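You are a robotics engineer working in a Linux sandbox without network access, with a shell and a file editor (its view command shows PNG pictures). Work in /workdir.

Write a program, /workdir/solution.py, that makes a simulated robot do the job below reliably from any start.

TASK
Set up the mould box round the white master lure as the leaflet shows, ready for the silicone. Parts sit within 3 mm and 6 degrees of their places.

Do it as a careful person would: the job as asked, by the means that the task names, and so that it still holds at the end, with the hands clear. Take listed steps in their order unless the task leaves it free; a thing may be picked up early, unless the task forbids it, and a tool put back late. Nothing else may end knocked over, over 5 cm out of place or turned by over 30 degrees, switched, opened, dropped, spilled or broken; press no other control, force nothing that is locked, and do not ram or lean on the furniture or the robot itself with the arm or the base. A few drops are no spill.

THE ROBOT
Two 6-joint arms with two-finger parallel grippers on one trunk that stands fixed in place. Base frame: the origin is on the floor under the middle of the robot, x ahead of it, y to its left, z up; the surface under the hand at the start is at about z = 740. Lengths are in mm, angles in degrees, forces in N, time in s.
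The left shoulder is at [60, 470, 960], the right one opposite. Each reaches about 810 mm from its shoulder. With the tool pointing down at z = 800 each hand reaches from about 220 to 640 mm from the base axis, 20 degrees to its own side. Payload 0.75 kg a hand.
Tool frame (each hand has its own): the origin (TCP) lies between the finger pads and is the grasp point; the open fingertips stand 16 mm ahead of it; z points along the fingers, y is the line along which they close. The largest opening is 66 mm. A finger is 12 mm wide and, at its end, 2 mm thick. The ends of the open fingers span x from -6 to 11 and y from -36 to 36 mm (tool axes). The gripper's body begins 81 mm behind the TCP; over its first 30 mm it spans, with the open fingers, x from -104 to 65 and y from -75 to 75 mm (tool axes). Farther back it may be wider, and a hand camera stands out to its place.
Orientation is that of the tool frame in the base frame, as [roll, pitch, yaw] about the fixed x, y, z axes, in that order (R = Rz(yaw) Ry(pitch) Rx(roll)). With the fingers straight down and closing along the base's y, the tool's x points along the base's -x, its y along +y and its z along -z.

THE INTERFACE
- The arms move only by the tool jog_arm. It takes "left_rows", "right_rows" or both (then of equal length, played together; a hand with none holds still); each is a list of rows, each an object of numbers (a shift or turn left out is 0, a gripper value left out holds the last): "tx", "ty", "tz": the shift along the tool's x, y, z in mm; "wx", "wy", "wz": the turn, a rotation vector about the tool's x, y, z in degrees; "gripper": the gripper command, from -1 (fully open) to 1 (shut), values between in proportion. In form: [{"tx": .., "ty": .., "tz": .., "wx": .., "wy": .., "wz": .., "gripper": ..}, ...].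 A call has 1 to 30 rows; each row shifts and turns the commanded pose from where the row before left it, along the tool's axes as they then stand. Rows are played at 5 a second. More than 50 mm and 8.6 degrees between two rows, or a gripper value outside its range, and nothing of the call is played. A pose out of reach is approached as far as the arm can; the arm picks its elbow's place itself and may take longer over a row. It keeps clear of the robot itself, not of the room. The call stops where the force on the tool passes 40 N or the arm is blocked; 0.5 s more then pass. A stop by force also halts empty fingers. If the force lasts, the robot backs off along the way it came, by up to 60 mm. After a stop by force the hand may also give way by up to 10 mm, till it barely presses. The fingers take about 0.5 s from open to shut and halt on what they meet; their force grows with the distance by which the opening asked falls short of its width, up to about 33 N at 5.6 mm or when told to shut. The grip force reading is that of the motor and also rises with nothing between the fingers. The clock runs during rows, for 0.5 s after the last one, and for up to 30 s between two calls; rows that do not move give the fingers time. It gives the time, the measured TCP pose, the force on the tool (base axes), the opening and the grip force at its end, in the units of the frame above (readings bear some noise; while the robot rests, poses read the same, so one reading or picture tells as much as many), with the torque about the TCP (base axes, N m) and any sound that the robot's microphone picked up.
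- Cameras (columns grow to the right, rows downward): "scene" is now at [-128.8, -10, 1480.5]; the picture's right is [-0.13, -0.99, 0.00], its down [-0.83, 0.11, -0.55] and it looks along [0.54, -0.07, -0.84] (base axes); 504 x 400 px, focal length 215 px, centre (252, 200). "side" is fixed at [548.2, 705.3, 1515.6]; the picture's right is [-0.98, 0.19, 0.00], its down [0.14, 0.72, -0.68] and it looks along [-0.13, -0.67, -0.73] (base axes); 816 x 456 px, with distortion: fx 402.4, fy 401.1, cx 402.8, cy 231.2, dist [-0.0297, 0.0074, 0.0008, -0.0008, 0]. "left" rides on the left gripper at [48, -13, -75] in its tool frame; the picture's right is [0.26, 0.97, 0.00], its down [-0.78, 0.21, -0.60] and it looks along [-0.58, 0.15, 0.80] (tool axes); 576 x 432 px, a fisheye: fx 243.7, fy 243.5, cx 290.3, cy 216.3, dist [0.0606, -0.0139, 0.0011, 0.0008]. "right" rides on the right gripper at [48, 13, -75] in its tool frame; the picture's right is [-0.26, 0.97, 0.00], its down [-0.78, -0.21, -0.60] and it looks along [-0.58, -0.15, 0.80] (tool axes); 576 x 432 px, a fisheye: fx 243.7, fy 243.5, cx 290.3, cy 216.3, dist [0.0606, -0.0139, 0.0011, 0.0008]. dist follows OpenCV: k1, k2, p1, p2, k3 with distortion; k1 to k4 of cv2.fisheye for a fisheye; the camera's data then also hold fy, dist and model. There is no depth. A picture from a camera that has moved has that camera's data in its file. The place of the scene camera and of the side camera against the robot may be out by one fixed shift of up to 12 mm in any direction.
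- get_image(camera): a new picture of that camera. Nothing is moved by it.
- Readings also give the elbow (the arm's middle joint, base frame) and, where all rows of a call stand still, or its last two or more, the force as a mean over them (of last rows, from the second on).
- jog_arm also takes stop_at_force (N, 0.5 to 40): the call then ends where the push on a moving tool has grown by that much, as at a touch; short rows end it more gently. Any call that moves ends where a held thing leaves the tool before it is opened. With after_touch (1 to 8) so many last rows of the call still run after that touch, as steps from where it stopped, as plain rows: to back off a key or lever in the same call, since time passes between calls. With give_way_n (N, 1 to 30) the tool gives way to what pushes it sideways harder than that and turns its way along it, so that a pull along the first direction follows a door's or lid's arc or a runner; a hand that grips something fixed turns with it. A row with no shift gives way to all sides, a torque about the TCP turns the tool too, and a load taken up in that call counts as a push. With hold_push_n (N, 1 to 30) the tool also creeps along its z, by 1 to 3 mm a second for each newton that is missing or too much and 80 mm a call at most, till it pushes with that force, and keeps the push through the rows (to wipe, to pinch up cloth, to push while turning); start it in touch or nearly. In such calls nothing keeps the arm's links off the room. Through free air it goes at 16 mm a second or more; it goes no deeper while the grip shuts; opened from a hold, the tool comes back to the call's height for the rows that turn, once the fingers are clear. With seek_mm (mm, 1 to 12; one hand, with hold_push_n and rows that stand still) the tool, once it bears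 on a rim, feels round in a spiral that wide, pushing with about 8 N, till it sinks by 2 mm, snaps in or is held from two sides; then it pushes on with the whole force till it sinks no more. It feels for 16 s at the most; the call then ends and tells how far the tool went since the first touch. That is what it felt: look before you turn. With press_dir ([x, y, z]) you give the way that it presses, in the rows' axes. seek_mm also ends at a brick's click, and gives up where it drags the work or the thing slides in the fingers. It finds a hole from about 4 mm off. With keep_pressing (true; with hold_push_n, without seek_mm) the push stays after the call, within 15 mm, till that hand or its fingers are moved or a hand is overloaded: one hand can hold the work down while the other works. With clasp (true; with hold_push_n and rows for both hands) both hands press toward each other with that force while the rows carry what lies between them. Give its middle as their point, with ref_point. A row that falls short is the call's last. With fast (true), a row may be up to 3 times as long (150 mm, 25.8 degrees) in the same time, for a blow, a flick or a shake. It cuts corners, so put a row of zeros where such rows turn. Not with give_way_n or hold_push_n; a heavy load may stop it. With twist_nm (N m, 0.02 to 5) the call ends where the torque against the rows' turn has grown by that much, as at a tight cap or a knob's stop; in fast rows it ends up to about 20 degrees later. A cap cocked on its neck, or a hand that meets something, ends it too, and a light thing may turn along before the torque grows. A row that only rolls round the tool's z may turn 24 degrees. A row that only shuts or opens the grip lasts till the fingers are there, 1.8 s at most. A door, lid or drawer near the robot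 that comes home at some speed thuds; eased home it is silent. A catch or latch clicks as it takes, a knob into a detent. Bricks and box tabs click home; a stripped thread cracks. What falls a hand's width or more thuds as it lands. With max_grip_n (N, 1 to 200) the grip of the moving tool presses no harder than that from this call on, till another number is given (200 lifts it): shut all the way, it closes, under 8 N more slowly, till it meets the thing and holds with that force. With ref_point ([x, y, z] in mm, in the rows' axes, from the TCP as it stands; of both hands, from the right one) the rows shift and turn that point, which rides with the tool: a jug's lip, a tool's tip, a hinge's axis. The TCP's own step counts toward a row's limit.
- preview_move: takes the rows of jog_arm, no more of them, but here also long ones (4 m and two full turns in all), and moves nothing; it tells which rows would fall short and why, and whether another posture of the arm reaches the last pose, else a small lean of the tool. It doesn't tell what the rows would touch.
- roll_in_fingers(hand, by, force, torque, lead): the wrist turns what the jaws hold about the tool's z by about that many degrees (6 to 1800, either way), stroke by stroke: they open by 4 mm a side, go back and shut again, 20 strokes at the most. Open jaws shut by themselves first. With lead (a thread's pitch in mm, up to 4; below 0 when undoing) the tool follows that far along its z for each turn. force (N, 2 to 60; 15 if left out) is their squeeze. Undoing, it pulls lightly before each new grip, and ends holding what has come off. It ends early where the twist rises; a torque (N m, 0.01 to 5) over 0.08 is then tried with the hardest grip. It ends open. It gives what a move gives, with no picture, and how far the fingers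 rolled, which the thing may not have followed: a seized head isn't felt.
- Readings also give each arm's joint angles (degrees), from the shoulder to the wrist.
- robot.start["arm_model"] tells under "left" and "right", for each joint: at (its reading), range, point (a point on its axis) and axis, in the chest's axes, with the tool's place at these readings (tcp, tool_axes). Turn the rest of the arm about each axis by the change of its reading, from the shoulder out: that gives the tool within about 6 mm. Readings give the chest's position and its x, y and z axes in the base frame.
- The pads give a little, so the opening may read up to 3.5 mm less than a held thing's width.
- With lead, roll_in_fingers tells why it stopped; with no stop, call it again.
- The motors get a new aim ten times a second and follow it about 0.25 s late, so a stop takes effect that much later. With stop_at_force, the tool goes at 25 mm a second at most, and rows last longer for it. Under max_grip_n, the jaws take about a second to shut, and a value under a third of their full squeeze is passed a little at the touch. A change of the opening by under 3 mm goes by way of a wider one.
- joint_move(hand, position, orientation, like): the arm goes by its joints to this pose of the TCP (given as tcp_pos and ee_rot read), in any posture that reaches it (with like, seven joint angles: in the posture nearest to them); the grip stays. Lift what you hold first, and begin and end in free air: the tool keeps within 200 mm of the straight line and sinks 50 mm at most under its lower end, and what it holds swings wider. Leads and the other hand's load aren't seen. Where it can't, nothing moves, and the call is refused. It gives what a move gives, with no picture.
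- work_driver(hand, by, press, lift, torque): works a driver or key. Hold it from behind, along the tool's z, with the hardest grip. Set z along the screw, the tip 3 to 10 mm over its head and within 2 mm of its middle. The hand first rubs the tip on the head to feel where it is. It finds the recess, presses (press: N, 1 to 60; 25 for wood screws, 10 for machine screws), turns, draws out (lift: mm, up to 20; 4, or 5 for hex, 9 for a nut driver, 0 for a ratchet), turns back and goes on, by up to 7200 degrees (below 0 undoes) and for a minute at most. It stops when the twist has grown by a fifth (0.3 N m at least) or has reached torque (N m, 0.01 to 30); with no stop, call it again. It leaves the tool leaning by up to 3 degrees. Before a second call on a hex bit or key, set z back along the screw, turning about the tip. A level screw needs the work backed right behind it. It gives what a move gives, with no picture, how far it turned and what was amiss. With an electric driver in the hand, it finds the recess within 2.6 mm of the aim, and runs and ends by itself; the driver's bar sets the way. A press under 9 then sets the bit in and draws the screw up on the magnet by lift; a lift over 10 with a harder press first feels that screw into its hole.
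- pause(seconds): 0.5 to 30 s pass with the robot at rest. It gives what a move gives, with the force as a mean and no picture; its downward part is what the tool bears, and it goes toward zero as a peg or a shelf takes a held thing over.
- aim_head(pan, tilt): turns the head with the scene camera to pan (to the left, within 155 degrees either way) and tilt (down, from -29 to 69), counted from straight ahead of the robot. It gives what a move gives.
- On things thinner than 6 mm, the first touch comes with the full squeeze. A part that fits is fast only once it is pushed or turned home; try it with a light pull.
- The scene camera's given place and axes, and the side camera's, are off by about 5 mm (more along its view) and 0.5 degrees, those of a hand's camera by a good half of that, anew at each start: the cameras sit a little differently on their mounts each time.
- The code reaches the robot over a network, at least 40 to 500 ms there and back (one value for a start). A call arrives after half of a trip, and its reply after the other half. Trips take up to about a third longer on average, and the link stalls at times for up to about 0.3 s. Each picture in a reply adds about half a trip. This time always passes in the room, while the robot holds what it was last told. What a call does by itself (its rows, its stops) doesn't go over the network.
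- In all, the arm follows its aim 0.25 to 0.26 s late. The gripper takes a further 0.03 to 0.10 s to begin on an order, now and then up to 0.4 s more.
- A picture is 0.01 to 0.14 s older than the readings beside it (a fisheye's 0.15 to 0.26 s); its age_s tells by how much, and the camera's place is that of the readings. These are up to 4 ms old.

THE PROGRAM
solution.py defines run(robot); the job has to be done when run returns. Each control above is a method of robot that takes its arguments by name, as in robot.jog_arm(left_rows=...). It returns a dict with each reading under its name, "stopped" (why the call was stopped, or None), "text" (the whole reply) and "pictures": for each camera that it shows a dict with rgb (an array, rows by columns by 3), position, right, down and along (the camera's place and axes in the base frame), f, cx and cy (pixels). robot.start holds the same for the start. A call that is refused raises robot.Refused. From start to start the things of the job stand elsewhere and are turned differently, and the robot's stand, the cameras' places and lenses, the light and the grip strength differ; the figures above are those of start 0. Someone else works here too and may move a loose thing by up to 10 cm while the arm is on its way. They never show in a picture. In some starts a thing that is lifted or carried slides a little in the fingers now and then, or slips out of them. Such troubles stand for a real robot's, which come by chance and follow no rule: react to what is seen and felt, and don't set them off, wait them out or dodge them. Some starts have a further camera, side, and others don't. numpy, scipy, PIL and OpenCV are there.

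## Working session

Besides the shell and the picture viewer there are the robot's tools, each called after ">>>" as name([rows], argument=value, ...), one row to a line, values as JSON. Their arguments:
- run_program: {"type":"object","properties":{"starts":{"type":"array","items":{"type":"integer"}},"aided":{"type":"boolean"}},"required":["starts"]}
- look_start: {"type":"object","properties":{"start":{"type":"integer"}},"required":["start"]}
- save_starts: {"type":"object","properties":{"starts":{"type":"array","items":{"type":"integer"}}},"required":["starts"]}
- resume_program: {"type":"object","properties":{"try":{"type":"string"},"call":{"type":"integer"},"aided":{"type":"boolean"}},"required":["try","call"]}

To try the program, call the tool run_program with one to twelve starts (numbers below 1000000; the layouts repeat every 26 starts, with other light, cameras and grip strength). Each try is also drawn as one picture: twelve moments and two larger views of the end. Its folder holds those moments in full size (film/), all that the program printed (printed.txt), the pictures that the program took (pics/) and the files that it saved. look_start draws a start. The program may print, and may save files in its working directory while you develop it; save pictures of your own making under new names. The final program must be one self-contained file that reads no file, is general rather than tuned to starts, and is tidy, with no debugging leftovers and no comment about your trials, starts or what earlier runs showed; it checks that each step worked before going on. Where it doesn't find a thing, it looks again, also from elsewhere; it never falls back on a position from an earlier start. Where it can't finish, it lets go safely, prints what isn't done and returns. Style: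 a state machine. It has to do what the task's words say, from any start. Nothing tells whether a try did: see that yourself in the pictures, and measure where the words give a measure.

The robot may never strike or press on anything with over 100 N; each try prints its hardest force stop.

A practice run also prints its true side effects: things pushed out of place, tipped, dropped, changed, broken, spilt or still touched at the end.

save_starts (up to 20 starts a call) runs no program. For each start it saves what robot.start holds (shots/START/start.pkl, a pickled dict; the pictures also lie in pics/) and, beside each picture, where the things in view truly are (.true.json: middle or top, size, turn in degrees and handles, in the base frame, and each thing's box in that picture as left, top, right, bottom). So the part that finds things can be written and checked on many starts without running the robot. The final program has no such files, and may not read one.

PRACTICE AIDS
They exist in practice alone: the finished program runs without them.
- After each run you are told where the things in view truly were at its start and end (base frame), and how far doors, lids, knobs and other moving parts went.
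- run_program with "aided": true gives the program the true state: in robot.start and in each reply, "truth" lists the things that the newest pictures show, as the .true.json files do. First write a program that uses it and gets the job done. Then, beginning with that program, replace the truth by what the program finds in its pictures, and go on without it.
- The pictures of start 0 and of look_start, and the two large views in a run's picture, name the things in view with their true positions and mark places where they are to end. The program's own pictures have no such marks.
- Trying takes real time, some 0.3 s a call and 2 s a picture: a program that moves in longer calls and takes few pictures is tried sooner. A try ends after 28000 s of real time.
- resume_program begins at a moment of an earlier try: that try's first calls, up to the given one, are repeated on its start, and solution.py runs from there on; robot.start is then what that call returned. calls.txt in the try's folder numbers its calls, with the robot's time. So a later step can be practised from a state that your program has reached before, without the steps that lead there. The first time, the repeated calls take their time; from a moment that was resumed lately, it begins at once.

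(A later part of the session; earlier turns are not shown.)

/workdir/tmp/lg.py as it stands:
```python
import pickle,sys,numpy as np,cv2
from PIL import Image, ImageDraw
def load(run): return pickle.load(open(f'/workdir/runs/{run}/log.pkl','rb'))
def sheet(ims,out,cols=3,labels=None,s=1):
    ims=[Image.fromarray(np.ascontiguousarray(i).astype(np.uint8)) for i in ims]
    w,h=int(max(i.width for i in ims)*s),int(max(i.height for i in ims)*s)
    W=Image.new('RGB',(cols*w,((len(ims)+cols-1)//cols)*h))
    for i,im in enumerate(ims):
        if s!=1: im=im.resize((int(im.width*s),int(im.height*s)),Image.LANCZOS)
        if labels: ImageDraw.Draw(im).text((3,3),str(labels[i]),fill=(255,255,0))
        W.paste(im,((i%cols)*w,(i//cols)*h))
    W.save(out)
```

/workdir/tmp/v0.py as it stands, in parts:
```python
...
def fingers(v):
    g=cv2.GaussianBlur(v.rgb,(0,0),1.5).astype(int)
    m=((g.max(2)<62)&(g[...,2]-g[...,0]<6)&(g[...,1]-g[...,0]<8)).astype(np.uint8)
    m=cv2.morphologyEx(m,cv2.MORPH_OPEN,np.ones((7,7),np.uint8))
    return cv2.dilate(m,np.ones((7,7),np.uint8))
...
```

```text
27 go l 18.3 dp [-1.1 -1.2 -7.9] dq [-0.2  1.1  0.2  0.9 -0.3 -0.7] F [7.95, -3.81, -1.01] 46.1  1.0
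28 go r 18.3 dp [-0.5  0.5 -7. ] dq [ 0.1  1.4 -0.3 -0.1  0.4  0.2] F [8.72, 4.06, -0.83] 46.1  1.0
29 pic left finger
30 pic right finger
31 go l 20.7 dp [-1.3 -1.1 -7.6] dq [-0.3  1.1  0.3  0.9 -0.3 -0.8] F [7.45, -3.75, -1.21] 23.0  1.3
32 go r 20.7 dp [-0.6  0.1 -6.8] dq [ 0.   1.3 -0.3 -0.1  0.4  0.2] F [7.62, 3.84, -1.26] 23.0  1.3
33 pic left finger
34 pic right finger
35 go l 23.2 dp [-1.5 -0.9 -7.5] dq [-0.3  1.   0.4  1.  -0.3 -0.9] F [8.03, -4.17, -0.53] 0.0  1.5
36 go r 23.2 dp [-0.7  0.  -6.6] dq [ 0.   1.2 -0.2 -0.1  0.3  0.2] F [7.37, 3.44, -0.76] 0.0  1.5
37 pic left finger
38 pic right finger
39 go l 24.8 dp [ 1.9 -2.1 -3.5] dq [-0.6  1.1 -0.4  1.4 -0.1 -1.3] F [9.6, -2.2, 0.4] 66.1  0.8
40 go r 24.8 dp [ 0.1  2.7 -2.3] dq [ 0.4  0.8 -0.4  0.2  0.3  0.2] F [7.5, 2.9, 1.1] 66.1  0.8
41 go r 26.5 dp [-3.1  2.8  1.9] dq [ 0.3 -0.6  0.4  0.4  0.6 -0.4] F [-7.2, 1.6, 1.4] 66.1  0.8
42 pic right grooved corner post
43 go r 28.5 dp [-0.7 -0.3  2.3] dq [-0.2 -0.4  0.2  0.3  0.1 -0.3] F [-9.5, -1.0, 0.4] 66.1  0.9
44 pic right grooved corner post
45 go r 30.7 dp [-1.5  0.1 -8.6] dq [-0.1  1.5 -0.4  0.2  0.3  0.3] F [11.4, 1.0, -2.3] 66.1  1.3
46 pic right short mould wall
47 go r 34.2 dp [ 1.6 -3.9  0.1] dq [-0.2 -0.2  0.3 -0.8  0.2  0.5] F [-5.1, -7.7, 1.1] 66.1  2.0
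48 pic right mould plate
T1 1798019276.393291

start 10: the program ran to its end; ended at 41 s after 44 calls; force stops 0; side effects: none; picture: runs/005_start10/film.png
truly, at the start (base frame, mm): mould plate middle [481.0, -106.0, 751.0], turned -3.0 degrees; parting bed middle [340.0, 107.0, 754.0], turned -43.0 degrees; master lure middle [700.0, 290.0, 749.0], turned 27.0 degrees; sprue wedge middle [486.0, 336.0, 759.0], turned 96.0 degrees; brass key peg middle [493.0, 20.0, 750.0], turned -142.0 degrees; brass key peg middle [591.0, 338.0, 759.0], turned -132.0 degrees; brass key peg middle [580.0, 138.0, 750.0], turned 100.0 degrees; brass key peg middle [466.0, 141.0, 750.0], turned 27.0 degrees; grooved corner post middle [401.0, -478.0, 780.0], turned 47.0 degrees; grooved corner post middle [264.0, -452.0, 750.0], turned 141.0 degrees; grooved corner post middle [313.0, -216.0, 771.0], turned -134.0 degrees; grooved corner post middle [467.0, -405.0, 780.0], turned 97.0 degrees; long mould wall middle [568.0, -363.0, 777.0], turned -90.0 degrees; long mould wall middle [503.0, -363.0, 777.0], turned -90.0 degrees; short mould wall middle [438.0, -308.0, 777.0], turned -90.0 degrees; short mould wall middle [438.0, -418.0, 777.0], turned -90.0 degrees
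truly, at the end (base frame, mm): mould plate middle [481.0, -106.0, 751.0], turned -3.0 degrees; parting bed middle [340.0, 107.0, 754.0], turned -43.0 degrees; master lure middle [700.0, 290.0, 749.0], turned 27.0 degrees; sprue wedge middle [486.0, 336.0, 759.0], turned 96.0 degrees; brass key peg middle [493.0, 20.0, 750.0], turned -142.0 degrees; brass key peg middle [591.0, 338.0, 759.0], turned -132.0 degrees; brass key peg middle [580.0, 138.0, 750.0], turned 100.0 degrees; brass key peg middle [466.0, 141.0, 750.0], turned 27.0 degrees; grooved corner post middle [401.0, -478.0, 780.0], turned 47.0 degrees; grooved corner post middle [264.0, -452.0, 750.0], turned 141.0 degrees; grooved corner post middle [313.0, -216.0, 771.0], turned -134.0 degrees; grooved corner post middle [467.0, -405.0, 780.0], turned 97.0 degrees; long mould wall middle [568.0, -363.0, 777.0], turned -90.0 degrees; long mould wall middle [503.0, -363.0, 777.0], turned -90.0 degrees; short mould wall middle [438.0, -308.0, 777.0], turned -90.0 degrees; short mould wall middle [438.0, -418.0, 777.0], turned -90.0 degrees
rvey
15 go l 11.0 dp [-2.   2.2  2.9] dq [-0.2 -0.9  1.1  0.4 -0.4 -0. ] F [-10.3, 8.6, -4.1] 66.0  1.1
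16 go r 11.0 dp [ 0.7 -2.7  0.6] dq [-0.2 -0.3  0.5 -0.2 -0.3 -0. ] F [-10.7, -9.1, -2.4] 66.0  1.1
17 pic left survey
18 pic right survey
19 go l 12.9 dp [ 2.4 -0.5 -5.6] dq [-0.2  0.9 -0.1  0.1 -0.4 -0.5] F [7.8, -7.6, -0.5] 66.0  1.0
20 go r 12.9 dp [  3.4   0.3 -10.5] dq [-0.   1.6 -0.2 -0.5 -0.6 -0.1] F [8.0, 8.7, -0.7] 66.0  1.0
21 pic left survey
22 pic right survey
23 go l 14.8 dp [-1.7 -2.8 -5.4] dq [ 0.   0.8  0.2  0.9 -0.1 -0.1] F [10.4, -4.9, 0.8] 66.0  0.9
24 go r 14.8 dp [ 0.   1.  -8.2] dq [ 0.1  1.3 -0.   0.1 -0.3 -0.3] F [10.7, 5.3, -0.1] 66.0  0.9
25 pic left survey
26 pic right survey
27 go l 17.1 dp [-1.3 -1.3 -5.4] dq [-0.2  0.7  0.3  0.9 -0.3 -0.3] F [9.32, -4.38, 0.8] 46.0  1.0
28 go r 17.1 dp [-0.2  0.6 -8.1] dq [ 0.   1.3 -0.   0.1 -0.3 -0.2] F [8.22, 3.8, -0.76] 46.0  1.0
29 pic left finger
30 pic right finger
31 go l 19.3 dp [-1.7 -1.  -5. ] dq [-0.2  0.6  0.3  0.8 -0.2 -0.3] F [2.57, -1.14, -2.36] 23.0  0.9
32 go r 19.3 dp [ 0.   0.2 -8.1] dq [ 0.   1.2  0.1  0.1 -0.3 -0.3] F [7.73, 3.69, -1.19] 23.0  0.9
33 pic left finger
34 pic right finger
35 go l 21.6 dp [-1.9 -1.5 -4.7] dq [-0.2  0.6  0.3  1.  -0.2 -0.4] F [2.43, -1.41, -2.34] 0.0  1.0
36 go r 21.6 dp [-0.1  0.  -8. ] dq [ 0.   1.1  0.2  0.1 -0.4 -0.3] F [8.41, 4.11, -0.38] 0.0  1.0
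37 pic left finger
38 pic right finger
39 go l 23.1 dp [-0.1 -2.4 -2.2] dq [-0.4  0.6 -0.1  1.3 -0.  -0.9] F [6.7, -2.5, 1.5] 66.0  0.7
40 go r 23.1 dp [ 1.   2.6 -2.3] dq [ 0.1  1.  -0.5  0.6  0.3 -0.4] F [8.1, 3.1, 0.8] 66.0  0.7
41 go r 24.5 dp [2.5 2.4 3.7] dq [ 0.1 -0.5 -0.2  0.9 -0.1 -0.6] F [1.7, 1.0, 4.1] 66.0  1.2
42 pic right grooved corner post
43 go r 26.5 dp [-1.2  0.2  1.2] dq [-0.3 -0.6  0.6  0.7 -0.3 -0.3] F [-9.9, -2.8, 0.2] 66.0  1.0
44 pic right short mould wall
45 go r 29.6 dp [-0.2  0.6 -7.4] dq [-0.2  1.3 -0.5  0.6  0.2 -0.6] F [10.5, 2.0, -0.9] 66.0  1.5
46 pic right grooved corner post
47 go r 31.9 dp [-2.1 -0.8 -1.1] dq [-0.2 -0.1  0.3  0.4  0.  -0.2] F [-3.7, -1.9, 0.3] 66.0  1.2
48 pic right long mould wall
49 go r 35.3 dp [ 1.1 -1.5  1.8] dq [-0.2 -0.3  0.3 -0.1 -0.1  0.1] F [-14.0, -15.4, -2.0] 66.0  1.6
50 pic right mould plate
51 go r 38.6 dp [ 2.6  1.5 -2.8] dq [ 0.2  1.3 -0.8  0.1  0.3 -0.6] F [8.8, 2.6, 1.8] 66.0  1.6
52 go l 40.4 dp [-3.4  0.1  3. ] dq [-0.3 -0.8  0.6  1.1  0.4 -0.9] F [-9.5, 3.1, 1.4] 66.0  0.9
53 pic left sprue wedge
T1 1798019301.4192898

start 11: the program ran to its end; ended at 48 s after 45 calls; force stops 0; side effects: none; picture: runs/005_start11/film.png
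truly, at the start (base frame, mm): mould plate middle [514.0, -61.0, 751.0], turned -95.0 degrees; parting bed middle [665.0, 291.0, 753.0], turned 55.0 degrees; master lure middle [468.0, 307.0, 758.0], turned -91.0 degrees; sprue wedge middle [357.0, 102.0, 750.0], turned 138.0 degrees; brass key peg middle [558.0, 404.0, 744.0], turned -1.0 degrees; brass key peg middle [377.0, 43.0, 750.0], turned 135.0 degrees; brass key peg middle [307.0, 99.0, 750.0], turned 31.0 degrees; brass key peg middle [583.0, 155.0, 759.0], turned -88.0 degrees; grooved corner post middle [359.0, -124.0, 771.0], turned 10.0 degrees; grooved corner post middle [353.0, -171.0, 771.0], turned 153.0 degrees; grooved corner post middle [654.0, -444.0, 750.0], turned -11.0 degrees; grooved corner post middle [546.0, -456.0, 780.0], turned -170.0 degrees; long mould wall middle [568.0, -392.0, 777.0], turned -82.0 degrees; long mould wall middle [503.0, -401.0, 777.0], turned -82.0 degrees; short mould wall middle [431.0, -356.0, 777.0], turned -82.0 degrees; short mould wall middle [447.0, -465.0, 777.0], turned -82.0 degrees
truly, at the end (base frame, mm): mould plate middle [514.0, -61.0, 751.0], turned -95.0 degrees; parting bed middle [665.0, 291.0, 753.0], turned 55.0 degrees; master lure middle [468.0, 307.0, 758.0], turned -91.0 degrees; sprue wedge middle [357.0, 102.0, 750.0], turned 138.0 degrees; brass key peg middle [558.0, 404.0, 744.0], turned -1.0 degrees; brass key peg middle [377.0, 43.0, 750.0], turned 135.0 degrees; brass key peg middle [307.0, 99.0, 750.0], turned 31.0 degrees; grooved corner post middle [359.0, -124.0, 771.0], turned 10.0 degrees; grooved corner post middle [353.0, -171.0, 771.0], turned 153.0 degrees; grooved corner post middle [654.0, -444.0, 750.0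], turned -11.0 degrees; grooved corner post middle [546.0, -456.0, 780.0], turned -170.0 degrees; long mould wall middle [568.0, -392.0, 777.0], turned -82.0 degrees; long mould wall middle [503.0, -401.0, 777.0], turned -82.0 degrees; short mould wall middle [431.0, -356.0, 777.0], turned -82.0 degrees; short mould wall middle [447.0, -465.0, 777.0], turned -82.0 degrees; master board middle [456.0, 275.0, 748.0], turned -91.0 degrees
6.0  1.3
16 go r 12.6 dp [-0.2 -1.7  1.6] dq [-0.1 -0.2  0.1 -0.1  0.2 -0. ] F [-10.4, -9.1, -3.0] 66.0  1.3
17 pic left survey
18 pic right survey
19 go l 15.0 dp [ 3.  -2.2 -7.3] dq [-0.   1.4 -0.5 -0.1 -0.3 -0.3] F [7.7, -8.8, 0.3] 66.0  1.4
20 go r 15.0 dp [ 2.9  0.3 -7.3] dq [-0.1  1.4 -0.4 -0.4  0.  -0.1] F [8.0, 7.7, -0.1] 66.0  1.4
21 pic left survey
22 pic right survey
23 go l 17.3 dp [-1.7 -3.4 -5.9] dq [ 0.2  0.9  0.1  0.7 -0.1 -0. ] F [10.8, -5.6, -0.6] 66.0  1.6
24 go r 17.3 dp [-0.1  2.7 -6.3] dq [ 0.2  1.2 -0.3  0.3  0.  -0. ] F [9.7, 5.0, 0.7] 66.0  1.6
25 pic left survey
26 pic right survey
27 go l 20.0 dp [-1.2 -1.6 -5.8] dq [ 0.   0.8  0.2  0.7 -0.2 -0.2] F [9.66, -4.29, -0.1] 46.0  1.6
28 go r 20.0 dp [-0.3  1.2 -5.8] dq [ 0.1  1.  -0.1  0.1  0.  -0.1] F [9.16, 3.84, -0.16] 46.0  1.6
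29 pic left finger
30 pic right finger
31 go l 22.8 dp [-2.  -1.8 -5.5] dq [-0.1  0.8  0.2  0.9 -0.1 -0.3] F [5.39, -2.54, -2.19] 23.0  1.3
32 go r 22.8 dp [-0.3  0.8 -5.5] dq [ 0.   1.  -0.1  0.3  0.  -0.3] F [4.1, 2.27, -1.61] 23.0  1.3
33 pic left finger
34 pic right finger
35 go l 25.5 dp [-1.7 -1.8 -5.5] dq [-0.1  0.7  0.3  0.9 -0.3 -0.3] F [7.81, -3.34, -0.09] 0.0  1.4
36 go r 25.5 dp [-0.1  0.4 -5.3] dq [ 0.   0.9 -0.   0.1  0.  -0.3] F [6.85, 2.64, -0.23] 0.0  1.4
37 pic left finger
38 pic right finger
39 go l 27.5 dp [-0.6 -2.7 -2.9] dq [-0.2  0.7 -0.1  1.3  0.2 -0.6] F [8.7, -3.2, 0.9] 66.0  1.1
40 go r 27.5 dp [ 1.1  2.4 -1.2] dq [-0.   0.9 -0.7  0.7  0.6 -0.5] F [8.1, 3.2, 1.9] 66.0  1.1
41 go r 29.2 dp [-4.8  3.2  2. ] dq [ 0.1 -0.9  0.8  1.   0.3 -0.7] F [-8.6, 0.4, 0.6] 66.0  1.3
42 pic right short mould wall
43 go r 33.0 dp [-1.7  3.6 -0. ] dq [ 0.2 -0.2  0.4  0.4  0.   0. ] F [-9.4, 3.9, 0.4] 66.0  1.8
44 pic right grooved corner post
45 go r 36.5 dp [ 3.6  0.6 -1.9] dq [-0.3  0.6 -0.4  0.5 -0.4 -0.8] F [8.0, 1.6, -0.5] 66.0  2.4
46 go r 38.4 dp [-2.6  1.3  1.6] dq [ 0.1 -0.4  0.3  0.5  0.5 -0.6] F [-9.2, -0.7, 0.6] 66.0  1.5
47 pic right long mould wall
48 go r 40.8 dp [ 2.1 -1.9 -6.6] dq [-0.2  1.3 -0.5 -0.4  0.4 -0.1] F [6.2, 7.1, -2.4] 66.0  1.6
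49 pic right grooved corner post
50 go r 43.2 dp [-0.2 -0.1 -0.4] dq [ 0.1  0.1 -0.1 -0.3  0.3  0.4] F [-13.3, -12.9, -1.5] 66.0  1.6
51 pic right mould plate
52 go r 46.2 dp [ 2.4  1.2 -1.1] dq [ 0.1  1.  -0.8  0.2  0.5 -0.2] F [7.3, 1.6, 1.7] 66.0  1.9
53 go l 48.1 dp [-4.3  0.   2. ] dq [-0.1 -0.8  0.8  1.   0.1 -0.8] F [-8.0, 4.3, 2.2] 66.0  1.5
54 pic left master lure
T1 1798019259.0169544

start 14: the program ran to its end; ended at 48 s after 48 calls; force stops 0; side effects: none; picture: runs/005_start14/film.png
truly, at the start (base frame, mm): mould plate middle [485.0, -75.0, 751.0], turned -58.0 degrees; parting bed middle [352.0, 280.0, 756.0], turned 89.0 degrees; master lure middle [512.0, 307.0, 758.0], turned -91.0 degrees; sprue wedge middle [672.0, 291.0, 750.0], turned 100.0 degrees; brass key peg middle [441.0, 220.0, 759.0], turned 126.0 degrees; brass key peg middle [443.0, 157.0, 759.0], turned -63.0 degrees; brass key peg middle [654.0, 232.0, 750.0], turned -147.0 degrees; brass key peg middle [439.0, 370.0, 759.0], turned -55.0 degrees; grooved corner post middle [651.0, -187.0, 771.0], turned -116.0 degrees; grooved corner post middle [405.0, -521.0, 780.0], turned -148.0 degrees; grooved corner post middle [316.0, -275.0, 771.0], turned 156.0 degrees; grooved corner post middle [708.0, -395.0, 750.0], turned 56.0 degrees; long mould wall middle [634.0, -373.0, 777.0], turned -83.0 degrees; long mould wall middle [570.0, -381.0, 777.0], turned -83.0 degrees; short mould wall middle [499.0, -334.0, 777.0], turned -83.0 degrees; short mould wall middle [512.0, -443.0, 777.0], turned -83.0 degrees
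truly, at the end (base frame, mm): mould plate middle [485.0, -75.0, 751.0], turned -58.0 degrees; parting bed middle [352.0, 280.0, 756.0], turned 89.0 degrees; master lure middle [512.0, 307.0, 758.0], turned -91.0 degrees; sprue wedge middle [672.0, 291.0, 750.0], turned 100.0 degrees; brass key peg middle [441.0, 220.0, 759.0], turned 126.0 degrees; brass key peg middle [443.0, 157.0, 759.0], turned -63.0 degrees; brass key peg middle [654.0, 232.0, 750.0], turned -147.0 degrees; brass key peg middle [439.0, 370.0, 759.0], turned -55.0 degrees; grooved corner post middle [651.0, -187.0, 771.0], turned -116.0 degrees; grooved corner post middle [405.0, -521.0, 780.0], turned -148.0 degrees; grooved corner post middle [316.0, -275.0, 771.0], turned 156.0 degrees; grooved corner post middle [708.0, -395.0, 750.0], turned 56.0 degrees; long mould wall middle [634.0, -373.0, 777.0], turned -83.0 degrees; long mould wall middle [570.0, -381.0, 777.0], turned -83.0 degrees; short mould wall middle [499.0, -334.0, 777.0], turned -83.0 degrees; short mould wall middle [512.0, -443.0, 777.0], turned -83.0 degrees
o l 14.6 dp [ 4.2 -1.9 -5. ] dq [-0.1  1.5 -1.  -0.2  0.1 -0.3] F [7.1, -8.0, -0.6] 66.1  1.5
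20 go r 14.6 dp [  3.2   0.7 -10. ] dq [ 0.2  1.7 -0.3 -0.8 -0.4  0.3] F [7.4, 6.8, -1.0] 66.1  1.5
21 pic left survey
22 pic right survey
23 go l 16.9 dp [ 0.9 -2.4 -6.8] dq [-0.1  1.5 -0.5  0.7  0.1 -0.4] F [8.8, -4.5, 0.1] 66.1  1.1
24 go r 16.9 dp [ 0.   1.7 -4.5] dq [ 0.3  1.3 -0.7 -0.1  0.7  0.6] F [8.7, 3.8, -0.5] 66.1  1.1
25 pic left survey
26 pic right survey
27 go l 19.6 dp [ 0.7 -1.4 -6.6] dq [-0.3  1.4 -0.4  0.7  0.1 -0.6] F [8.74, -4.08, -0.46] 46.1  1.6
28 go r 19.6 dp [-0.1  1.  -4.6] dq [ 0.2  1.2 -0.6 -0.1  0.7  0.6] F [8.53, 3.93, -0.31] 46.1  1.6
29 pic left finger
30 pic right finger
31 go l 22.2 dp [ 0.5 -1.  -6.5] dq [-0.3  1.3 -0.3  0.7  0.1 -0.7] F [8.53, -4.06, -0.29] 22.9  1.3
32 go r 22.2 dp [-0.1  0.1 -4.5] dq [ 0.1  1.1 -0.5 -0.1  0.7  0.5] F [6.94, 3.31, -0.76] 22.9  1.3
33 pic left finger
34 pic right finger
35 go l 24.9 dp [ 0.5 -0.5 -6.3] dq [-0.3  1.2 -0.2  0.8  0.  -0.8] F [7.57, -3.21, -0.46] 0.0  1.3
36 go r 24.9 dp [-0.3  0.  -4.3] dq [ 0.1  1.1 -0.5 -0.1  0.6  0.1] F [7.3, 3.11, -0.71] 0.0  1.3
37 pic left finger
38 pic right finger
39 go l 26.7 dp [ 0.9 -3.5 -4.7] dq [-0.1  1.1 -0.2  1.2 -0.3 -0.7] F [6.6, -2.0, -0.3] 66.1  0.9
40 go r 26.7 dp [-0.3  1.7 -1.2] dq [ 0.3  0.6 -0.3  0.1  0.4  0.4] F [6.8, 2.3, 0.9] 65.8  0.9
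41 go r 28.4 dp [2.2 1.  5.3] dq [-0.1 -0.7 -0.3  0.8  0.3 -1.2] F [-0.1, 0.8, 4.4] 65.8  1.0
42 pic right grooved corner post
43 go r 30.4 dp [-0.3  0.9  3.2] dq [-0.1 -0.5  0.1  0.5  0.2 -0.3] F [-9.3, -0.9, 0.5] 65.8  1.5
44 pic right short mould wall
45 go r 32.4 dp [-2.1  0.2  3. ] dq [ 0.1 -0.5  0.2 -0.   0.4  0.6] F [-8.8, -3.1, 1.4] 65.8  1.5
46 pic right long mould wall
47 go r 34.7 dp [ 2.4 -2.2 -4.5] dq [-0.4  1.3 -0.7 -0.4  0.5  0.2] F [7.4, 4.0, -2.5] 65.8  1.6
48 pic right grooved corner post
49 go r 37.1 dp [ 2.5 -2.5  3. ] dq [-0.2 -0.2 -0.2 -0.6  0.4  0.4] F [-7.8, -8.7, -0.1] 65.8  1.2
50 pic right mould plate
51 go r 39.9 dp [ 2.8  2.5 -2.5] dq [ 0.4  1.  -0.5  0.  -0.3 -0.2] F [7.3, 2.2, -1.1] 65.8  1.5
52 go l 42.4 dp [-1.2  0.   4.8] dq [-0.1 -0.9  0.8  0.4 -0.3  0.1] F [-9.5, 8.4, 1.0] 66.1  2.4
53 pic left brass key peg
54 go l 45.2 dp [-2.3 -1.1 -9.7] dq [ 0.   1.5 -0.4  1.   0.  -1.1] F [6.5, -6.4, -4.5] 66.1  2.1
55 pic left brass key peg
56 go l 47.6 dp [-0.9 -4.   4.1] dq [ 0.2 -0.7  0.3  0.8 -0.2 -0.3] F [-9.5, 1.9, 1.7] 66.1  1.3
57 pic left master lure
T1 1798019265.7075338

start 16: the program ran to its end; ended at 48 s after 42 calls; force stops 0; side effects: none; picture: runs/005_start16/film.png
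truly, at the start (base frame, mm): mould plate middle [467.0, -28.0, 751.0], turned -90.0 degrees; parting bed middle [355.0, 269.0, 757.0], turned 60.0 degrees; master lure middle [349.0, 40.0, 749.0], turned -82.0 degrees; sprue wedge middle [741.0, 356.0, 750.0], turned -34.0 degrees; brass key peg middle [550.0, 68.0, 750.0], turned 79.0 degrees; brass key peg middle [567.0, 399.0, 759.0], turned -105.0 degrees; brass key peg middle [424.0, 406.0, 744.0], turned -170.0 degrees; brass key peg middle [299.0, 65.0, 750.0], turned -104.0 degrees; grooved corner post middle [272.0, -67.0, 771.0], turned -138.0 degrees; grooved corner post middle [325.0, -173.0, 771.0], turned -15.0 degrees; grooved corner post middle [431.0, -287.0, 780.0], turned -46.0 degrees; grooved corner post middle [688.0, -435.0, 750.0], turned -117.0 degrees; long mould wall middle [599.0, -387.0, 777.0], turned -89.0 degrees; long mould wall middle [534.0, -389.0, 777.0], turned -89.0 degrees; short mould wall middle [468.0, -335.0, 777.0], turned -89.0 degrees; short mould wall middle [470.0, -445.0, 777.0], turned -89.0 degrees
truly, at the end (base frame, mm): mould plate middle [467.0, -28.0, 751.0], turned -90.0 degrees; parting bed middle [355.0, 269.0, 757.0], turned 60.0 degrees; master lure middle [349.0, 40.0, 749.0], turned -82.0 degrees; sprue wedge middle [741.0, 356.0, 750.0], turned -34.0 degrees; brass key peg middle [550.0, 68.0, 750.0], turned 79.0 degrees; brass key peg middle [567.0, 399.0, 759.0], turned -105.0 degrees; brass key peg middle [424.0, 406.0, 744.0], turned -170.0 degrees; brass key peg middle [299.0, 65.0, 750.0], turned -104.0 degrees; grooved corner post middle [272.0, -67.0, 771.0], turned -138.0 degrees; grooved corner post middle [325.0, -173.0, 771.0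], turned -15.0 degrees; grooved corner post middle [431.0, -287.0, 780.0], turned -46.0 degrees; grooved corner post middle [688.0, -435.0, 750.0], turned -117.0 degrees; long mould wall middle [599.0, -387.0, 777.0], turned -89.0 degrees; long mould wall middle [534.0, -389.0, 777.0], turned -89.0 degrees; short mould wall middle [468.0, -335.0, 777.0], turned -89.0 degrees; short mould wall middle [470.0, -445.0, 777.0], turned -89.0 degrees
[-1.9 -2.6  0.5] dq [-0.5 -0.3  0.4  0.7  0.3 -0.4] F [-9.9, -4.7, -1.1] 66.0  1.5
13 pic left survey
14 pic right survey
15 go l 12.8 dp [-0.1  1.5  3.8] dq [-0.3 -0.5  0.3  0.6  0.  -0.5] F [-9.0, 8.0, -2.0] 66.0  1.4
16 go r 12.8 dp [ 0.  -1.   1.2] dq [-0.1 -0.2  0.2  0.2  0.  -0. ] F [-9.8, -8.1, -2.8] 66.0  1.4
17 pic left survey
18 pic right survey
19 go l 15.3 dp [ 1.3 -1.5 -8.5] dq [-0.   1.3 -0.1  0.1 -0.5 -0.3] F [7.8, -6.8, -1.8] 66.0  1.3
20 go r 15.3 dp [  3.9   1.4 -11.4] dq [-0.2  1.9 -0.4 -0.1 -0.6 -0.3] F [7.5, 6.9, -0.3] 66.0  1.3
21 pic left survey
22 pic right survey
23 go l 17.7 dp [-1.3 -2.9 -6. ] dq [ 0.1  1.1 -0.2  0.8  0.2 -0.4] F [7.4, -3.5, -1.8] 66.0  1.4
24 go r 17.7 dp [-1.3  3.  -6.6] dq [ 0.2  1.2 -0.2  0.5  0.2 -0. ] F [8.7, 4.6, -0.1] 66.0  1.4
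25 pic left survey
26 pic right survey
27 go l 20.3 dp [-1.6 -1.6 -6.1] dq [-0.1  1.  -0.   0.8  0.1 -0.5] F [8.63, -4.39, -0.31] 46.0  1.1
28 go r 20.3 dp [-1.5  2.5 -6.6] dq [ 0.2  1.1 -0.1  0.5  0.1 -0.1] F [8.4, 4.12, -0.41] 46.0  1.1
29 pic left finger
30 pic right finger
31 go l 23.3 dp [-1.8 -1.4 -5.9] dq [-0.1  1.   0.1  0.8  0.1 -0.5] F [7.48, -3.36, -0.67] 23.0  1.5
32 go r 23.3 dp [-2.1  2.  -6.5] dq [ 0.1  1.   0.1  0.5  0.1 -0.2] F [8.5, 4.05, -0.16] 23.0  1.5
33 pic left finger
34 pic right finger
35 go l 26.1 dp [-2.  -1.3 -5.7] dq [-0.2  0.9  0.1  0.8  0.1 -0.5] F [7.06, -3.27, -0.88] 0.0  1.6
36 go r 26.1 dp [-2.3  1.7 -6.4] dq [ 0.1  1.   0.1  0.5  0.1 -0.3] F [8.4, 4.09, -0.49] 0.0  1.6
37 pic left finger
38 pic right finger
39 go l 28.1 dp [ 0.5 -4.8 -4.4] dq [ 0.2  1.3 -0.5  1.2  0.1 -0.4] F [7.1, -3.0, -0.1] 66.0  0.9
40 go r 28.1 dp [-0.2  3.8 -3.7] dq [ 0.2  0.9 -0.2  0.9 -0.  -0.3] F [7.1, 2.2, 1.4] 66.0  0.9
41 go r 30.7 dp [-3.2 -0.3  0.4] dq [-0.3 -0.5  0.4  1.4 -0.  -0.9] F [-7.5, -1.8, 1.8] 66.0  1.3
42 pic right short mould wall
43 go r 33.4 dp [ 2.   2.5 -4.7] dq [ 0.1  1.1 -0.2  0.5 -0.5 -0. ] F [7.3, 3.7, -1.1] 66.0  1.3
44 go r 35.6 dp [-4.2  5.9  1.1] dq [ 0.6 -0.4  0.4  0.5  0.6  0.5] F [-8.3, -0.2, 1.8] 66.0  1.6
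45 pic right long mould wall
46 go r 39.2 dp [-1.8 -1.1 -5.9] dq [-0.2  0.5  0.5  0.7 -0.5 -0.5] F [-1.8, -1.8, -3.7] 66.0  1.9
47 pic right grooved corner post
48 go r 44.0 dp [-0.4  0.2  3.7] dq [-0.  -0.6  0.1  0.2  0.1  0.5] F [-2.9, -6.0, 1.4] 66.0  2.5
49 pic right grooved corner post
50 go r 48.1 dp [-1.6  1.   3.5] dq [ 0.2 -0.1 -0.4 -0.   0.5 -0.3] F [-12.1, -15.1, -1.5] 66.0  2.1
51 pic right mould plate
T1 1798019284.079286

start 18: the program ran to its end; ended at 49 s after 44 calls; force stops 0; side effects: none; picture: runs/005_start18/film.png
truly, at the start (base frame, mm): mould plate middle [530.0, -31.0, 751.0], turned -105.0 degrees; parting bed middle [358.0, 302.0, 757.0], turned -89.0 degrees; master lure middle [339.0, 30.0, 749.0], turned -83.0 degrees; sprue wedge middle [692.0, 257.0, 750.0], turned -127.0 degrees; brass key peg middle [617.0, 331.0, 750.0], turned -152.0 degrees; brass key peg middle [276.0, 298.0, 744.0], turned -90.0 degrees; brass key peg middle [420.0, 302.0, 759.0], turned -54.0 degrees; brass key peg middle [465.0, 381.0, 759.0], turned -158.0 degrees; grooved corner post middle [527.0, -226.0, 771.0], turned -82.0 degrees; grooved corner post middle [413.0, -509.0, 771.0], turned -179.0 degrees; grooved corner post middle [322.0, -500.0, 771.0], turned 80.0 degrees; grooved corner post middle [653.0, -383.0, 750.0], turned 105.0 degrees; long mould wall middle [568.0, -363.0, 777.0], turned -90.0 degrees; long mould wall middle [503.0, -363.0, 777.0], turned -90.0 degrees; short mould wall middle [438.0, -308.0, 777.0], turned -90.0 degrees; short mould wall middle [438.0, -418.0, 777.0], turned -90.0 degrees
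truly, at the end (base frame, mm): mould plate middle [530.0, -31.0, 751.0], turned -105.0 degrees; parting bed middle [358.0, 302.0, 757.0], turned -89.0 degrees; master lure middle [339.0, 30.0, 749.0], turned -83.0 degrees; sprue wedge middle [692.0, 257.0, 750.0], turned -127.0 degrees; brass key peg middle [617.0, 331.0, 750.0], turned -152.0 degrees; brass key peg middle [276.0, 298.0, 744.0], turned -90.0 degrees; brass key peg middle [420.0, 302.0, 759.0], turned -54.0 degrees; brass key peg middle [465.0, 381.0, 759.0], turned -158.0 degrees; grooved corner post middle [527.0, -226.0, 771.0], turned -82.0 degrees; grooved corner post middle [413.0, -509.0, 771.0], turned -179.0 degrees; grooved corner post middle [322.0, -500.0, 771.0], turned 80.0 degrees; grooved corner post middle [653.0, -383.0, 750.0], turned 105.0 degrees; long mould wall middle [568.0, -363.0, 777.0], turned -90.0 degrees; long mould wall middle [503.0, -363.0, 777.0], turned -90.0 degrees; short mould wall middle [438.0, -308.0, 777.0], turned -90.0 degrees; short mould wall middle [438.0, -418.0, 777.0], turned -90.0 degrees
ey
15 go l 13.4 dp [-3.7  1.   6.6] dq [ 0.1 -1.4  1.1  0.4 -0.3  0.1] F [-8.6, 7.1, -1.6] 66.0  1.2
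16 go r 13.4 dp [ 2.  -2.6  4.8] dq [-0.3 -0.2 -0.5 -0.1  0.7 -0.2] F [-8.4, -6.8, -2.3] 66.0  1.2
17 pic left survey
18 pic right survey
19 go l 15.8 dp [ 0.8 -0.5 -6.7] dq [-0.   0.9  0.2  0.  -0.5 -0.2] F [7.5, -7.2, -0.9] 66.0  1.4
20 go r 15.8 dp [ 2.1 -0.5 -8.4] dq [-0.   1.3 -0.1 -0.5 -0.3 -0.1] F [8.0, 6.8, -1.3] 66.0  1.4
21 pic left survey
22 pic right survey
23 go l 18.3 dp [ 0.5 -1.3 -5.6] dq [-0.3  1.2 -0.3  0.8  0.1 -0.6] F [10.2, -4.6, -0.9] 66.0  1.1
24 go r 18.3 dp [-0.8  1.8 -9.2] dq [ 0.1  1.5 -0.   0.4 -0.1  0.1] F [10.6, 4.4, 0.3] 66.0  1.1
25 pic left survey
26 pic right survey
27 go l 21.2 dp [ 0.4 -0.8 -5.5] dq [-0.3  1.1 -0.2  0.8  0.  -0.7] F [7.63, -3.78, -1.14] 45.9  1.7
28 go r 21.2 dp [-0.3  0.9 -9. ] dq [ 0.   1.3  0.2  0.4 -0.5 -0.1] F [9.38, 4.73, -0.29] 45.9  1.7
29 pic left finger
30 pic right finger
31 go l 24.1 dp [ 0.6 -0.1 -5.1] dq [-0.5  1.  -0.2  0.8  0.  -0.9] F [4.77, -2.56, -2.14] 23.1  1.2
32 go r 24.1 dp [-0.3  0.3 -8.6] dq [-0.1  1.2  0.3  0.2 -0.5 -0.1] F [6.71, 2.66, -1.22] 23.1  1.2
33 pic left finger
34 pic right finger
35 go l 27.1 dp [ 0.5  0.  -4.9] dq [-0.5  0.9 -0.1  0.8  0.  -0.9] F [7.1, -3.32, -0.44] 0.0  1.9
36 go r 27.1 dp [-0.4  0.3 -8.4] dq [-0.1  1.1  0.4  0.2 -0.6 -0.1] F [7.2, 3.04, -0.68] 0.0  1.9
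37 pic left finger
38 pic right finger
39 go l 29.1 dp [ 0.9 -4.5 -4.1] dq [-0.   1.1 -0.3  1.4 -0.2 -0.7] F [7.4, -1.7, 1.5] 66.0  1.1
40 go r 29.1 dp [ 0.7  1.2 -1.6] dq [-0.2  0.8 -0.5  0.8  0.5 -0.3] F [7.0, 2.4, 1.0] 65.7  1.1
41 go r 31.9 dp [-2.4  3.3  0.2] dq [ 0.  -0.4  0.8  1.  -0.2 -1.1] F [-6.9, 1.9, 2.5] 65.7  1.9
42 pic right grooved corner post
43 go r 34.8 dp [-0.4  2.4 -3.8] dq [-0.1  1.  -0.3  1.1  0.2 -0.3] F [8.1, -1.1, -3.5] 65.7  2.0
44 pic right grooved corner post
45 go r 36.9 dp [-2.6  0.2  1.9] dq [-0.2 -0.5  0.4  0.8  0.3 -0.8] F [-6.1, -3.6, 2.1] 65.7  1.5
46 pic right short mould wall
47 go r 40.1 dp [-3.3  2.8  3.3] dq [ 0.2 -0.8  0.6  0.7  0.2 -0.4] F [-7.5, -0.5, 1.8] 65.7  1.9
48 pic right long mould wall
49 go r 42.8 dp [-1.8 -0.5  3.2] dq [ 0.1 -0.6  0.7 -0.3 -0.1  0.4] F [-10.2, -9.7, -0.1] 65.7  1.3
50 pic right mould plate
51 go r 45.7 dp [ 5.2  1.8 -3.8] dq [-0.4  1.5 -0.7  0.8 -0.5 -1.5] F [7.5, 2.7, -1.7] 65.7  2.0
52 go l 48.8 dp [-1.1 -0.2  4.1] dq [-0.2 -0.8  0.4  0.7  0.1 -0.6] F [-7.1, 3.2, 1.6] 66.0  2.9
53 pic left brass key peg
T1 1798019261.1540217

start 20: the program ran to its end; ended at 35 s after 39 calls; force stops 0; side effects: none; picture: runs/005_start20/film.png
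truly, at the start (base frame, mm): mould plate middle [476.0, -175.0, 751.0], turned -90.0 degrees; parting bed middle [378.0, 131.0, 757.0], turned -89.0 degrees; master lure middle [337.0, -178.0, 749.0], turned 87.0 degrees; sprue wedge middle [578.0, -96.0, 750.0], turned 54.0 degrees; brass key peg middle [549.0, 296.0, 750.0], turned -13.0 degrees; brass key peg middle [282.0, 27.0, 750.0], turned -105.0 degrees; brass key peg middle [476.0, 242.0, 759.0], turned -176.0 degrees; brass key peg middle [571.0, -40.0, 750.0], turned 129.0 degrees; grooved corner post middle [411.0, -600.0, 771.0], turned -102.0 degrees; grooved corner post middle [265.0, -371.0, 771.0], turned -9.0 degrees; grooved corner post middle [653.0, -494.0, 750.0], turned 97.0 degrees; grooved corner post middle [261.0, -504.0, 750.0], turned -15.0 degrees; long mould wall middle [567.0, -459.0, 777.0], turned -90.0 degrees; long mould wall middle [502.0, -459.0, 777.0], turned -90.0 degrees; short mould wall middle [437.0, -404.0, 777.0], turned -90.0 degrees; short mould wall middle [437.0, -514.0, 777.0], turned -90.0 degrees
truly, at the end (base frame, mm): mould plate middle [476.0, -175.0, 751.0], turned -90.0 degrees; parting bed middle [378.0, 131.0, 757.0], turned -89.0 degrees; master lure middle [337.0, -178.0, 749.0], turned 87.0 degrees; sprue wedge middle [578.0, -96.0, 750.0], turned 54.0 degrees; brass key peg middle [549.0, 296.0, 750.0], turned -13.0 degrees; brass key peg middle [282.0, 27.0, 750.0], turned -105.0 degrees; brass key peg middle [476.0, 242.0, 759.0], turned -176.0 degrees; brass key peg middle [571.0, -40.0, 750.0], turned 129.0 degrees; grooved corner post middle [411.0, -600.0, 771.0], turned -102.0 degrees; grooved corner post middle [265.0, -371.0,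 771.0], turned -9.0 degrees; grooved corner post middle [653.0, -494.0, 750.0], turned 97.0 degrees; grooved corner post middle [261.0, -504.0, 750.0], turned -15.0 degrees; long mould wall middle [567.0, -459.0, 777.0], turned -90.0 degrees; long mould wall middle [502.0, -459.0, 777.0], turned -90.0 degrees; short mould wall middle [437.0, -404.0, 777.0], turned -90.0 degrees; short mould wall middle [437.0, -514.0, 777.0], turned -90.0 degrees
 [-2.9 -3.5  0.8] dq [-0.6 -0.2  0.1  0.4  0.7 -0.9] F [-10.7, -0.4, -1.0] 65.9  1.3
9 pic left survey
10 pic right survey
11 go l 9.7 dp [-3.8  1.   2.6] dq [-0.5 -0.8  0.9  1.5  0.1 -0.8] F [-9.1, 3.6, -1.6] 65.9  1.2
12 go r 9.7 dp [-3.3 -3.6  1.7] dq [-0.4 -0.7  0.8  0.4  0.3 -0.7] F [-7.6, -4.7, -0.2] 65.9  1.2
13 pic left survey
14 pic right survey
15 go l 11.6 dp [-1.   1.6  5.1] dq [-0.1 -1.   0.8  0.4 -0.4 -0.4] F [-8.9, 7.8, -2.0] 65.9  1.4
16 go r 11.6 dp [-1.8 -3.2  0.6] dq [-0.  -0.6  1.  -0.3 -0.3 -0.1] F [-9.1, -8.3, -3.0] 65.9  1.4
17 pic left survey
18 pic right survey
19 go l 13.6 dp [ 2.2 -1.4 -3.2] dq [-0.1  0.9 -0.5  0.   0.  -0.1] F [7.4, -8.0, -1.1] 65.9  1.1
20 go r 13.6 dp [  3.8   0.2 -11.7] dq [-0.2  1.8 -0.2 -0.3 -0.6 -0.3] F [8.4, 7.2, -0.8] 65.9  1.1
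21 pic left survey
22 pic right survey
23 go l 15.6 dp [-4.2 -1.7 -5.2] dq [-0.1  0.4  0.6  1.2 -0.1 -0.6] F [9.0, -3.8, 0.0] 65.9  0.9
24 go r 15.6 dp [-0.8  2.7 -7.6] dq [ 0.3  1.5 -0.4  0.1  0.3  0.2] F [10.0, 4.1, 0.3] 65.9  0.9
25 pic left survey
26 pic right survey
27 go l 17.9 dp [-3.9 -0.9 -5.3] dq [-0.1  0.4  0.7  0.9 -0.2 -0.6] F [6.79, -2.62, -1.04] 46.1  1.0
28 go r 17.9 dp [-0.5  2.3 -7.3] dq [ 0.3  1.5 -0.4  0.1  0.3  0.1] F [6.47, 3.12, -0.81] 46.1  1.0
29 pic left finger
30 pic right finger
31 go l 20.2 dp [-4.  -0.8 -5.1] dq [-0.1  0.3  0.8  0.9 -0.2 -0.6] F [7.25, -3.18, -0.91] 23.0  1.0
32 go r 20.2 dp [-0.6  2.  -7.3] dq [ 0.2  1.4 -0.3  0.1  0.3  0.1] F [8.2, 4.0, -0.27] 23.0  1.0
33 pic left finger
34 pic right finger
35 go l 22.6 dp [-4.  -0.7 -5. ] dq [-0.1  0.3  0.8  0.9 -0.3 -0.6] F [7.22, -3.32, -0.6] 0.0  1.1
36 go r 22.6 dp [-0.7  1.9 -7. ] dq [ 0.2  1.3 -0.3  0.2  0.3 -0. ] F [5.14, 2.37, -1.27] 0.0  1.1
37 pic left finger
38 pic right finger
39 go l 24.4 dp [-1.5 -2.1 -5.3] dq [-0.4  0.7  0.3  1.4 -0.3 -1.1] F [7.3, -1.0, 0.3] 65.9  1.0
40 go r 24.4 dp [ 0.9  2.6 -2.5] dq [ 0.1  1.  -0.6  0.5  0.4 -0.1] F [8.1, 2.8, 0.9] 65.9  1.0
41 go r 26.8 dp [-3.4  2.4  2. ] dq [ 0.  -0.6  0.6  0.5  0.5 -0.7] F [-9.0, 1.3, 0.9] 65.9  1.7
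42 pic right short mould wall
43 go r 29.8 dp [-3.   0.7  0.5] dq [-0.1 -0.3  0.3  0.4  0.6 -0.1] F [-9.9, -0.5, 1.0] 65.9  1.4
44 pic right long mould wall
45 go r 32.2 dp [-0.3  0.1 -3.4] dq [ 0.1  0.8  0.2 -0.2 -0.8  0.4] F [6.1, 3.6, -4.7] 65.9  1.2
46 pic right grooved corner post
47 go r 34.4 dp [-1.3 -1.7  2.3] dq [-0.  -0.5  0.5 -0.3  0.2  0.2] F [-7.5, -6.9, 0.1] 65.9  1.0
48 pic right mould plate
T1 1798019294.4312723

start 22: the program ran to its end; ended at 38 s after 42 calls; force stops 0; side effects: none; picture: runs/005_start22/film.png
truly, at the start (base frame, mm): mould plate middle [538.0, -122.0, 751.0], turned -82.0 degrees; parting bed middle [407.0, 273.0, 756.0], turned 90.0 degrees; master lure middle [677.0, 335.0, 749.0], turned 179.0 degrees; sprue wedge middle [575.0, 339.0, 754.0], turned 66.0 degrees; brass key peg middle [744.0, 224.0, 750.0], turned -150.0 degrees; brass key peg middle [413.0, 7.0, 750.0], turned 67.0 degrees; brass key peg middle [532.0, 255.0, 759.0], turned -179.0 degrees; brass key peg middle [532.0, 103.0, 759.0], turned 96.0 degrees; grooved corner post middle [751.0, -320.0, 750.0], turned 84.0 degrees; grooved corner post middle [652.0, -114.0, 771.0], turned -82.0 degrees; grooved corner post middle [515.0, -518.0, 780.0], turned 54.0 degrees; grooved corner post middle [435.0, -320.0, 780.0], turned 24.0 degrees; long mould wall middle [675.0, -406.0, 777.0], turned -87.0 degrees; long mould wall middle [611.0, -410.0, 777.0], turned -87.0 degrees; short mould wall middle [543.0, -358.0, 777.0], turned -87.0 degrees; short mould wall middle [549.0, -468.0, 777.0], turned -87.0 degrees
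truly, at the end (base frame, mm): mould plate middle [538.0, -122.0, 751.0], turned -82.0 degrees; parting bed middle [407.0, 273.0, 756.0], turned 90.0 degrees; master lure middle [677.0, 335.0, 749.0], turned 179.0 degrees; sprue wedge middle [575.0, 339.0, 754.0], turned 66.0 degrees; brass key peg middle [744.0, 224.0, 750.0], turned -150.0 degrees; brass key peg middle [413.0, 7.0, 750.0], turned 67.0 degrees; brass key peg middle [532.0, 255.0, 759.0], turned -179.0 degrees; brass key peg middle [532.0, 103.0, 759.0], turned 96.0 degrees; grooved corner post middle [751.0, -320.0, 750.0], turned 84.0 degrees; grooved corner post middle [652.0, -114.0, 771.0], turned -82.0 degrees; grooved corner post middle [515.0, -518.0, 780.0], turned 54.0 degrees; grooved corner post middle [435.0, -320.0, 780.0], turned 24.0 degrees; long mould wall middle [675.0, -406.0, 777.0], turned -87.0 degrees; long mould wall middle [611.0, -410.0, 777.0], turned -87.0 degrees; short mould wall middle [543.0, -358.0, 777.0], turned -87.0 degrees; short mould wall middle [549.0, -468.0, 777.0], turned -87.0 degrees
[-1.4 -3.7 -0.6] dq [-0.6 -0.4  0.9  0.6 -0.4 -0.9] F [-10.0, -4.7, -1.8] 66.0  1.3
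13 pic left survey
14 pic right survey
15 go l 10.8 dp [-1.8  3.5  3.6] dq [-0.2 -1.   1.   0.3 -0.3 -0.4] F [-10.5, 8.0, -2.8] 66.0  1.3
16 go r 10.8 dp [ 0.3 -3.7  3.7] dq [-0.3 -0.5  0.2 -0.1  0.4 -0.3] F [-9.4, -7.6, -2.0] 66.0  1.3
17 pic left survey
18 pic right survey
19 go l 12.8 dp [ 2.   1.1 -8.2] dq [-0.3  0.9  0.4  0.  -0.8 -0.5] F [8.5, -7.2, -0.3] 66.0  1.2
20 go r 12.8 dp [ 1.7 -0.2 -8.2] dq [ 0.1  1.3 -0.1 -0.5 -0.2  0.3] F [7.0, 6.9, -0.5] 66.0  1.2
21 pic left survey
22 pic right survey
23 go l 14.8 dp [-0.6 -1.  -7.8] dq [-0.2  1.3 -0.   0.7  0.  -0.5] F [9.7, -4.2, -0.2] 66.0  1.3
24 go r 14.8 dp [-1.1  4.6 -7.1] dq [ 0.6  1.3 -0.2  0.3 -0.1  0.3] F [8.4, 3.5, -1.5] 66.0  1.3
25 pic left survey
26 pic right survey
27 go l 17.2 dp [-0.7 -0.6 -7.8] dq [-0.3  1.3  0.1  0.8 -0.1 -0.6] F [8.42, -4.08, -0.27] 46.0  1.3
28 go r 17.2 dp [-1.7  4.  -7.3] dq [ 0.5  1.1  0.1  0.2 -0.3  0.3] F [8.51, 4.18, -0.27] 46.0  1.3
29 pic left finger
30 pic right finger
31 go l 19.5 dp [-0.8 -0.1 -7.6] dq [-0.3  1.2  0.1  0.8 -0.1 -0.7] F [8.13, -3.86, -0.27] 22.9  1.0
32 go r 19.5 dp [-1.6  3.4 -7. ] dq [ 0.5  1.   0.2 -0.  -0.3  0.4] F [6.05, 2.41, -1.33] 22.9  1.0
33 pic left finger
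34 pic right finger
35 go l 21.9 dp [-0.8  0.3 -7.8] dq [-0.3  1.1  0.2  0.6 -0.2 -0.6] F [7.01, -2.99, -0.82] 0.0  1.5
36 go r 21.9 dp [-2.5  3.7 -6.5] dq [ 0.5  1.   0.1  0.2 -0.1  0.3] F [2.18, 1.49, -2.74] 0.0  1.5
37 pic left finger
38 pic right finger
39 go l 23.4 dp [ 1.2 -3.6 -1.9] dq [-0.   0.9 -0.5  1.1  0.2 -0.5] F [7.1, -2.6, 2.6] 66.0  0.9
40 go r 23.4 dp [ 0.3  5.  -2.4] dq [ 0.6  0.9 -0.4  0.7  0.1  0.1] F [7.1, 2.4, 0.1] 66.0  0.9
41 go r 26.1 dp [-3.1  2.7  2.4] dq [ 0.  -0.8  0.6  1.2 -0.  -0.9] F [-8.0, -0.4, 2.0] 66.0  2.1
42 pic right grooved corner post
43 go r 27.9 dp [-1.5  1.5  3. ] dq [ 0.  -0.7  0.5  0.5 -0.1  0. ] F [-9.0, -0.4, 0.5] 66.0  0.9
44 pic right short mould wall
45 go r 30.5 dp [-1.9 -1.1  0.2] dq [-0.  -0.5  0.7 -0.  -0.4  0.2] F [-7.0, -3.5, -0.9] 66.0  1.4
46 pic right grooved corner post
47 go r 32.5 dp [ 1.5 -2.4  2.2] dq [-0.2 -0.  -0.5 -0.1  0.7  0.1] F [-12.4, -10.2, -0.8] 66.0  1.1
48 pic right mould plate
49 go r 35.0 dp [ 3.7  1.3 -2.9] dq [-0.1  1.5 -1.   0.4  0.3 -0.9] F [5.9, 3.5, 0.8] 66.0  1.2
50 go l 37.6 dp [-0.2 -1.9  2.8] dq [ 0.   0.1 -0.7  0.5  0.7 -0.4] F [-12.7, 12.2, -0.1] 66.0  1.3
51 pic left brass key peg
T1 1798019278.2403128
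```

```bash
cd /workdir
cd tmp; python3 - <<'E'
from lg import *
L=load('005_start10')
P=[e for e in L if e['kind']=='pic' and e['tag']=='survey' and e['h']!='scene']
sheet([e['pic']['rgb'][::-1,::-1] for e in P if e['h']=='left']+[e['pic']['rgb'][::-1,::-1] for e in P if e['h']=='right'],'a.png',4,s=.8)
E
```

```text
(no output)
```

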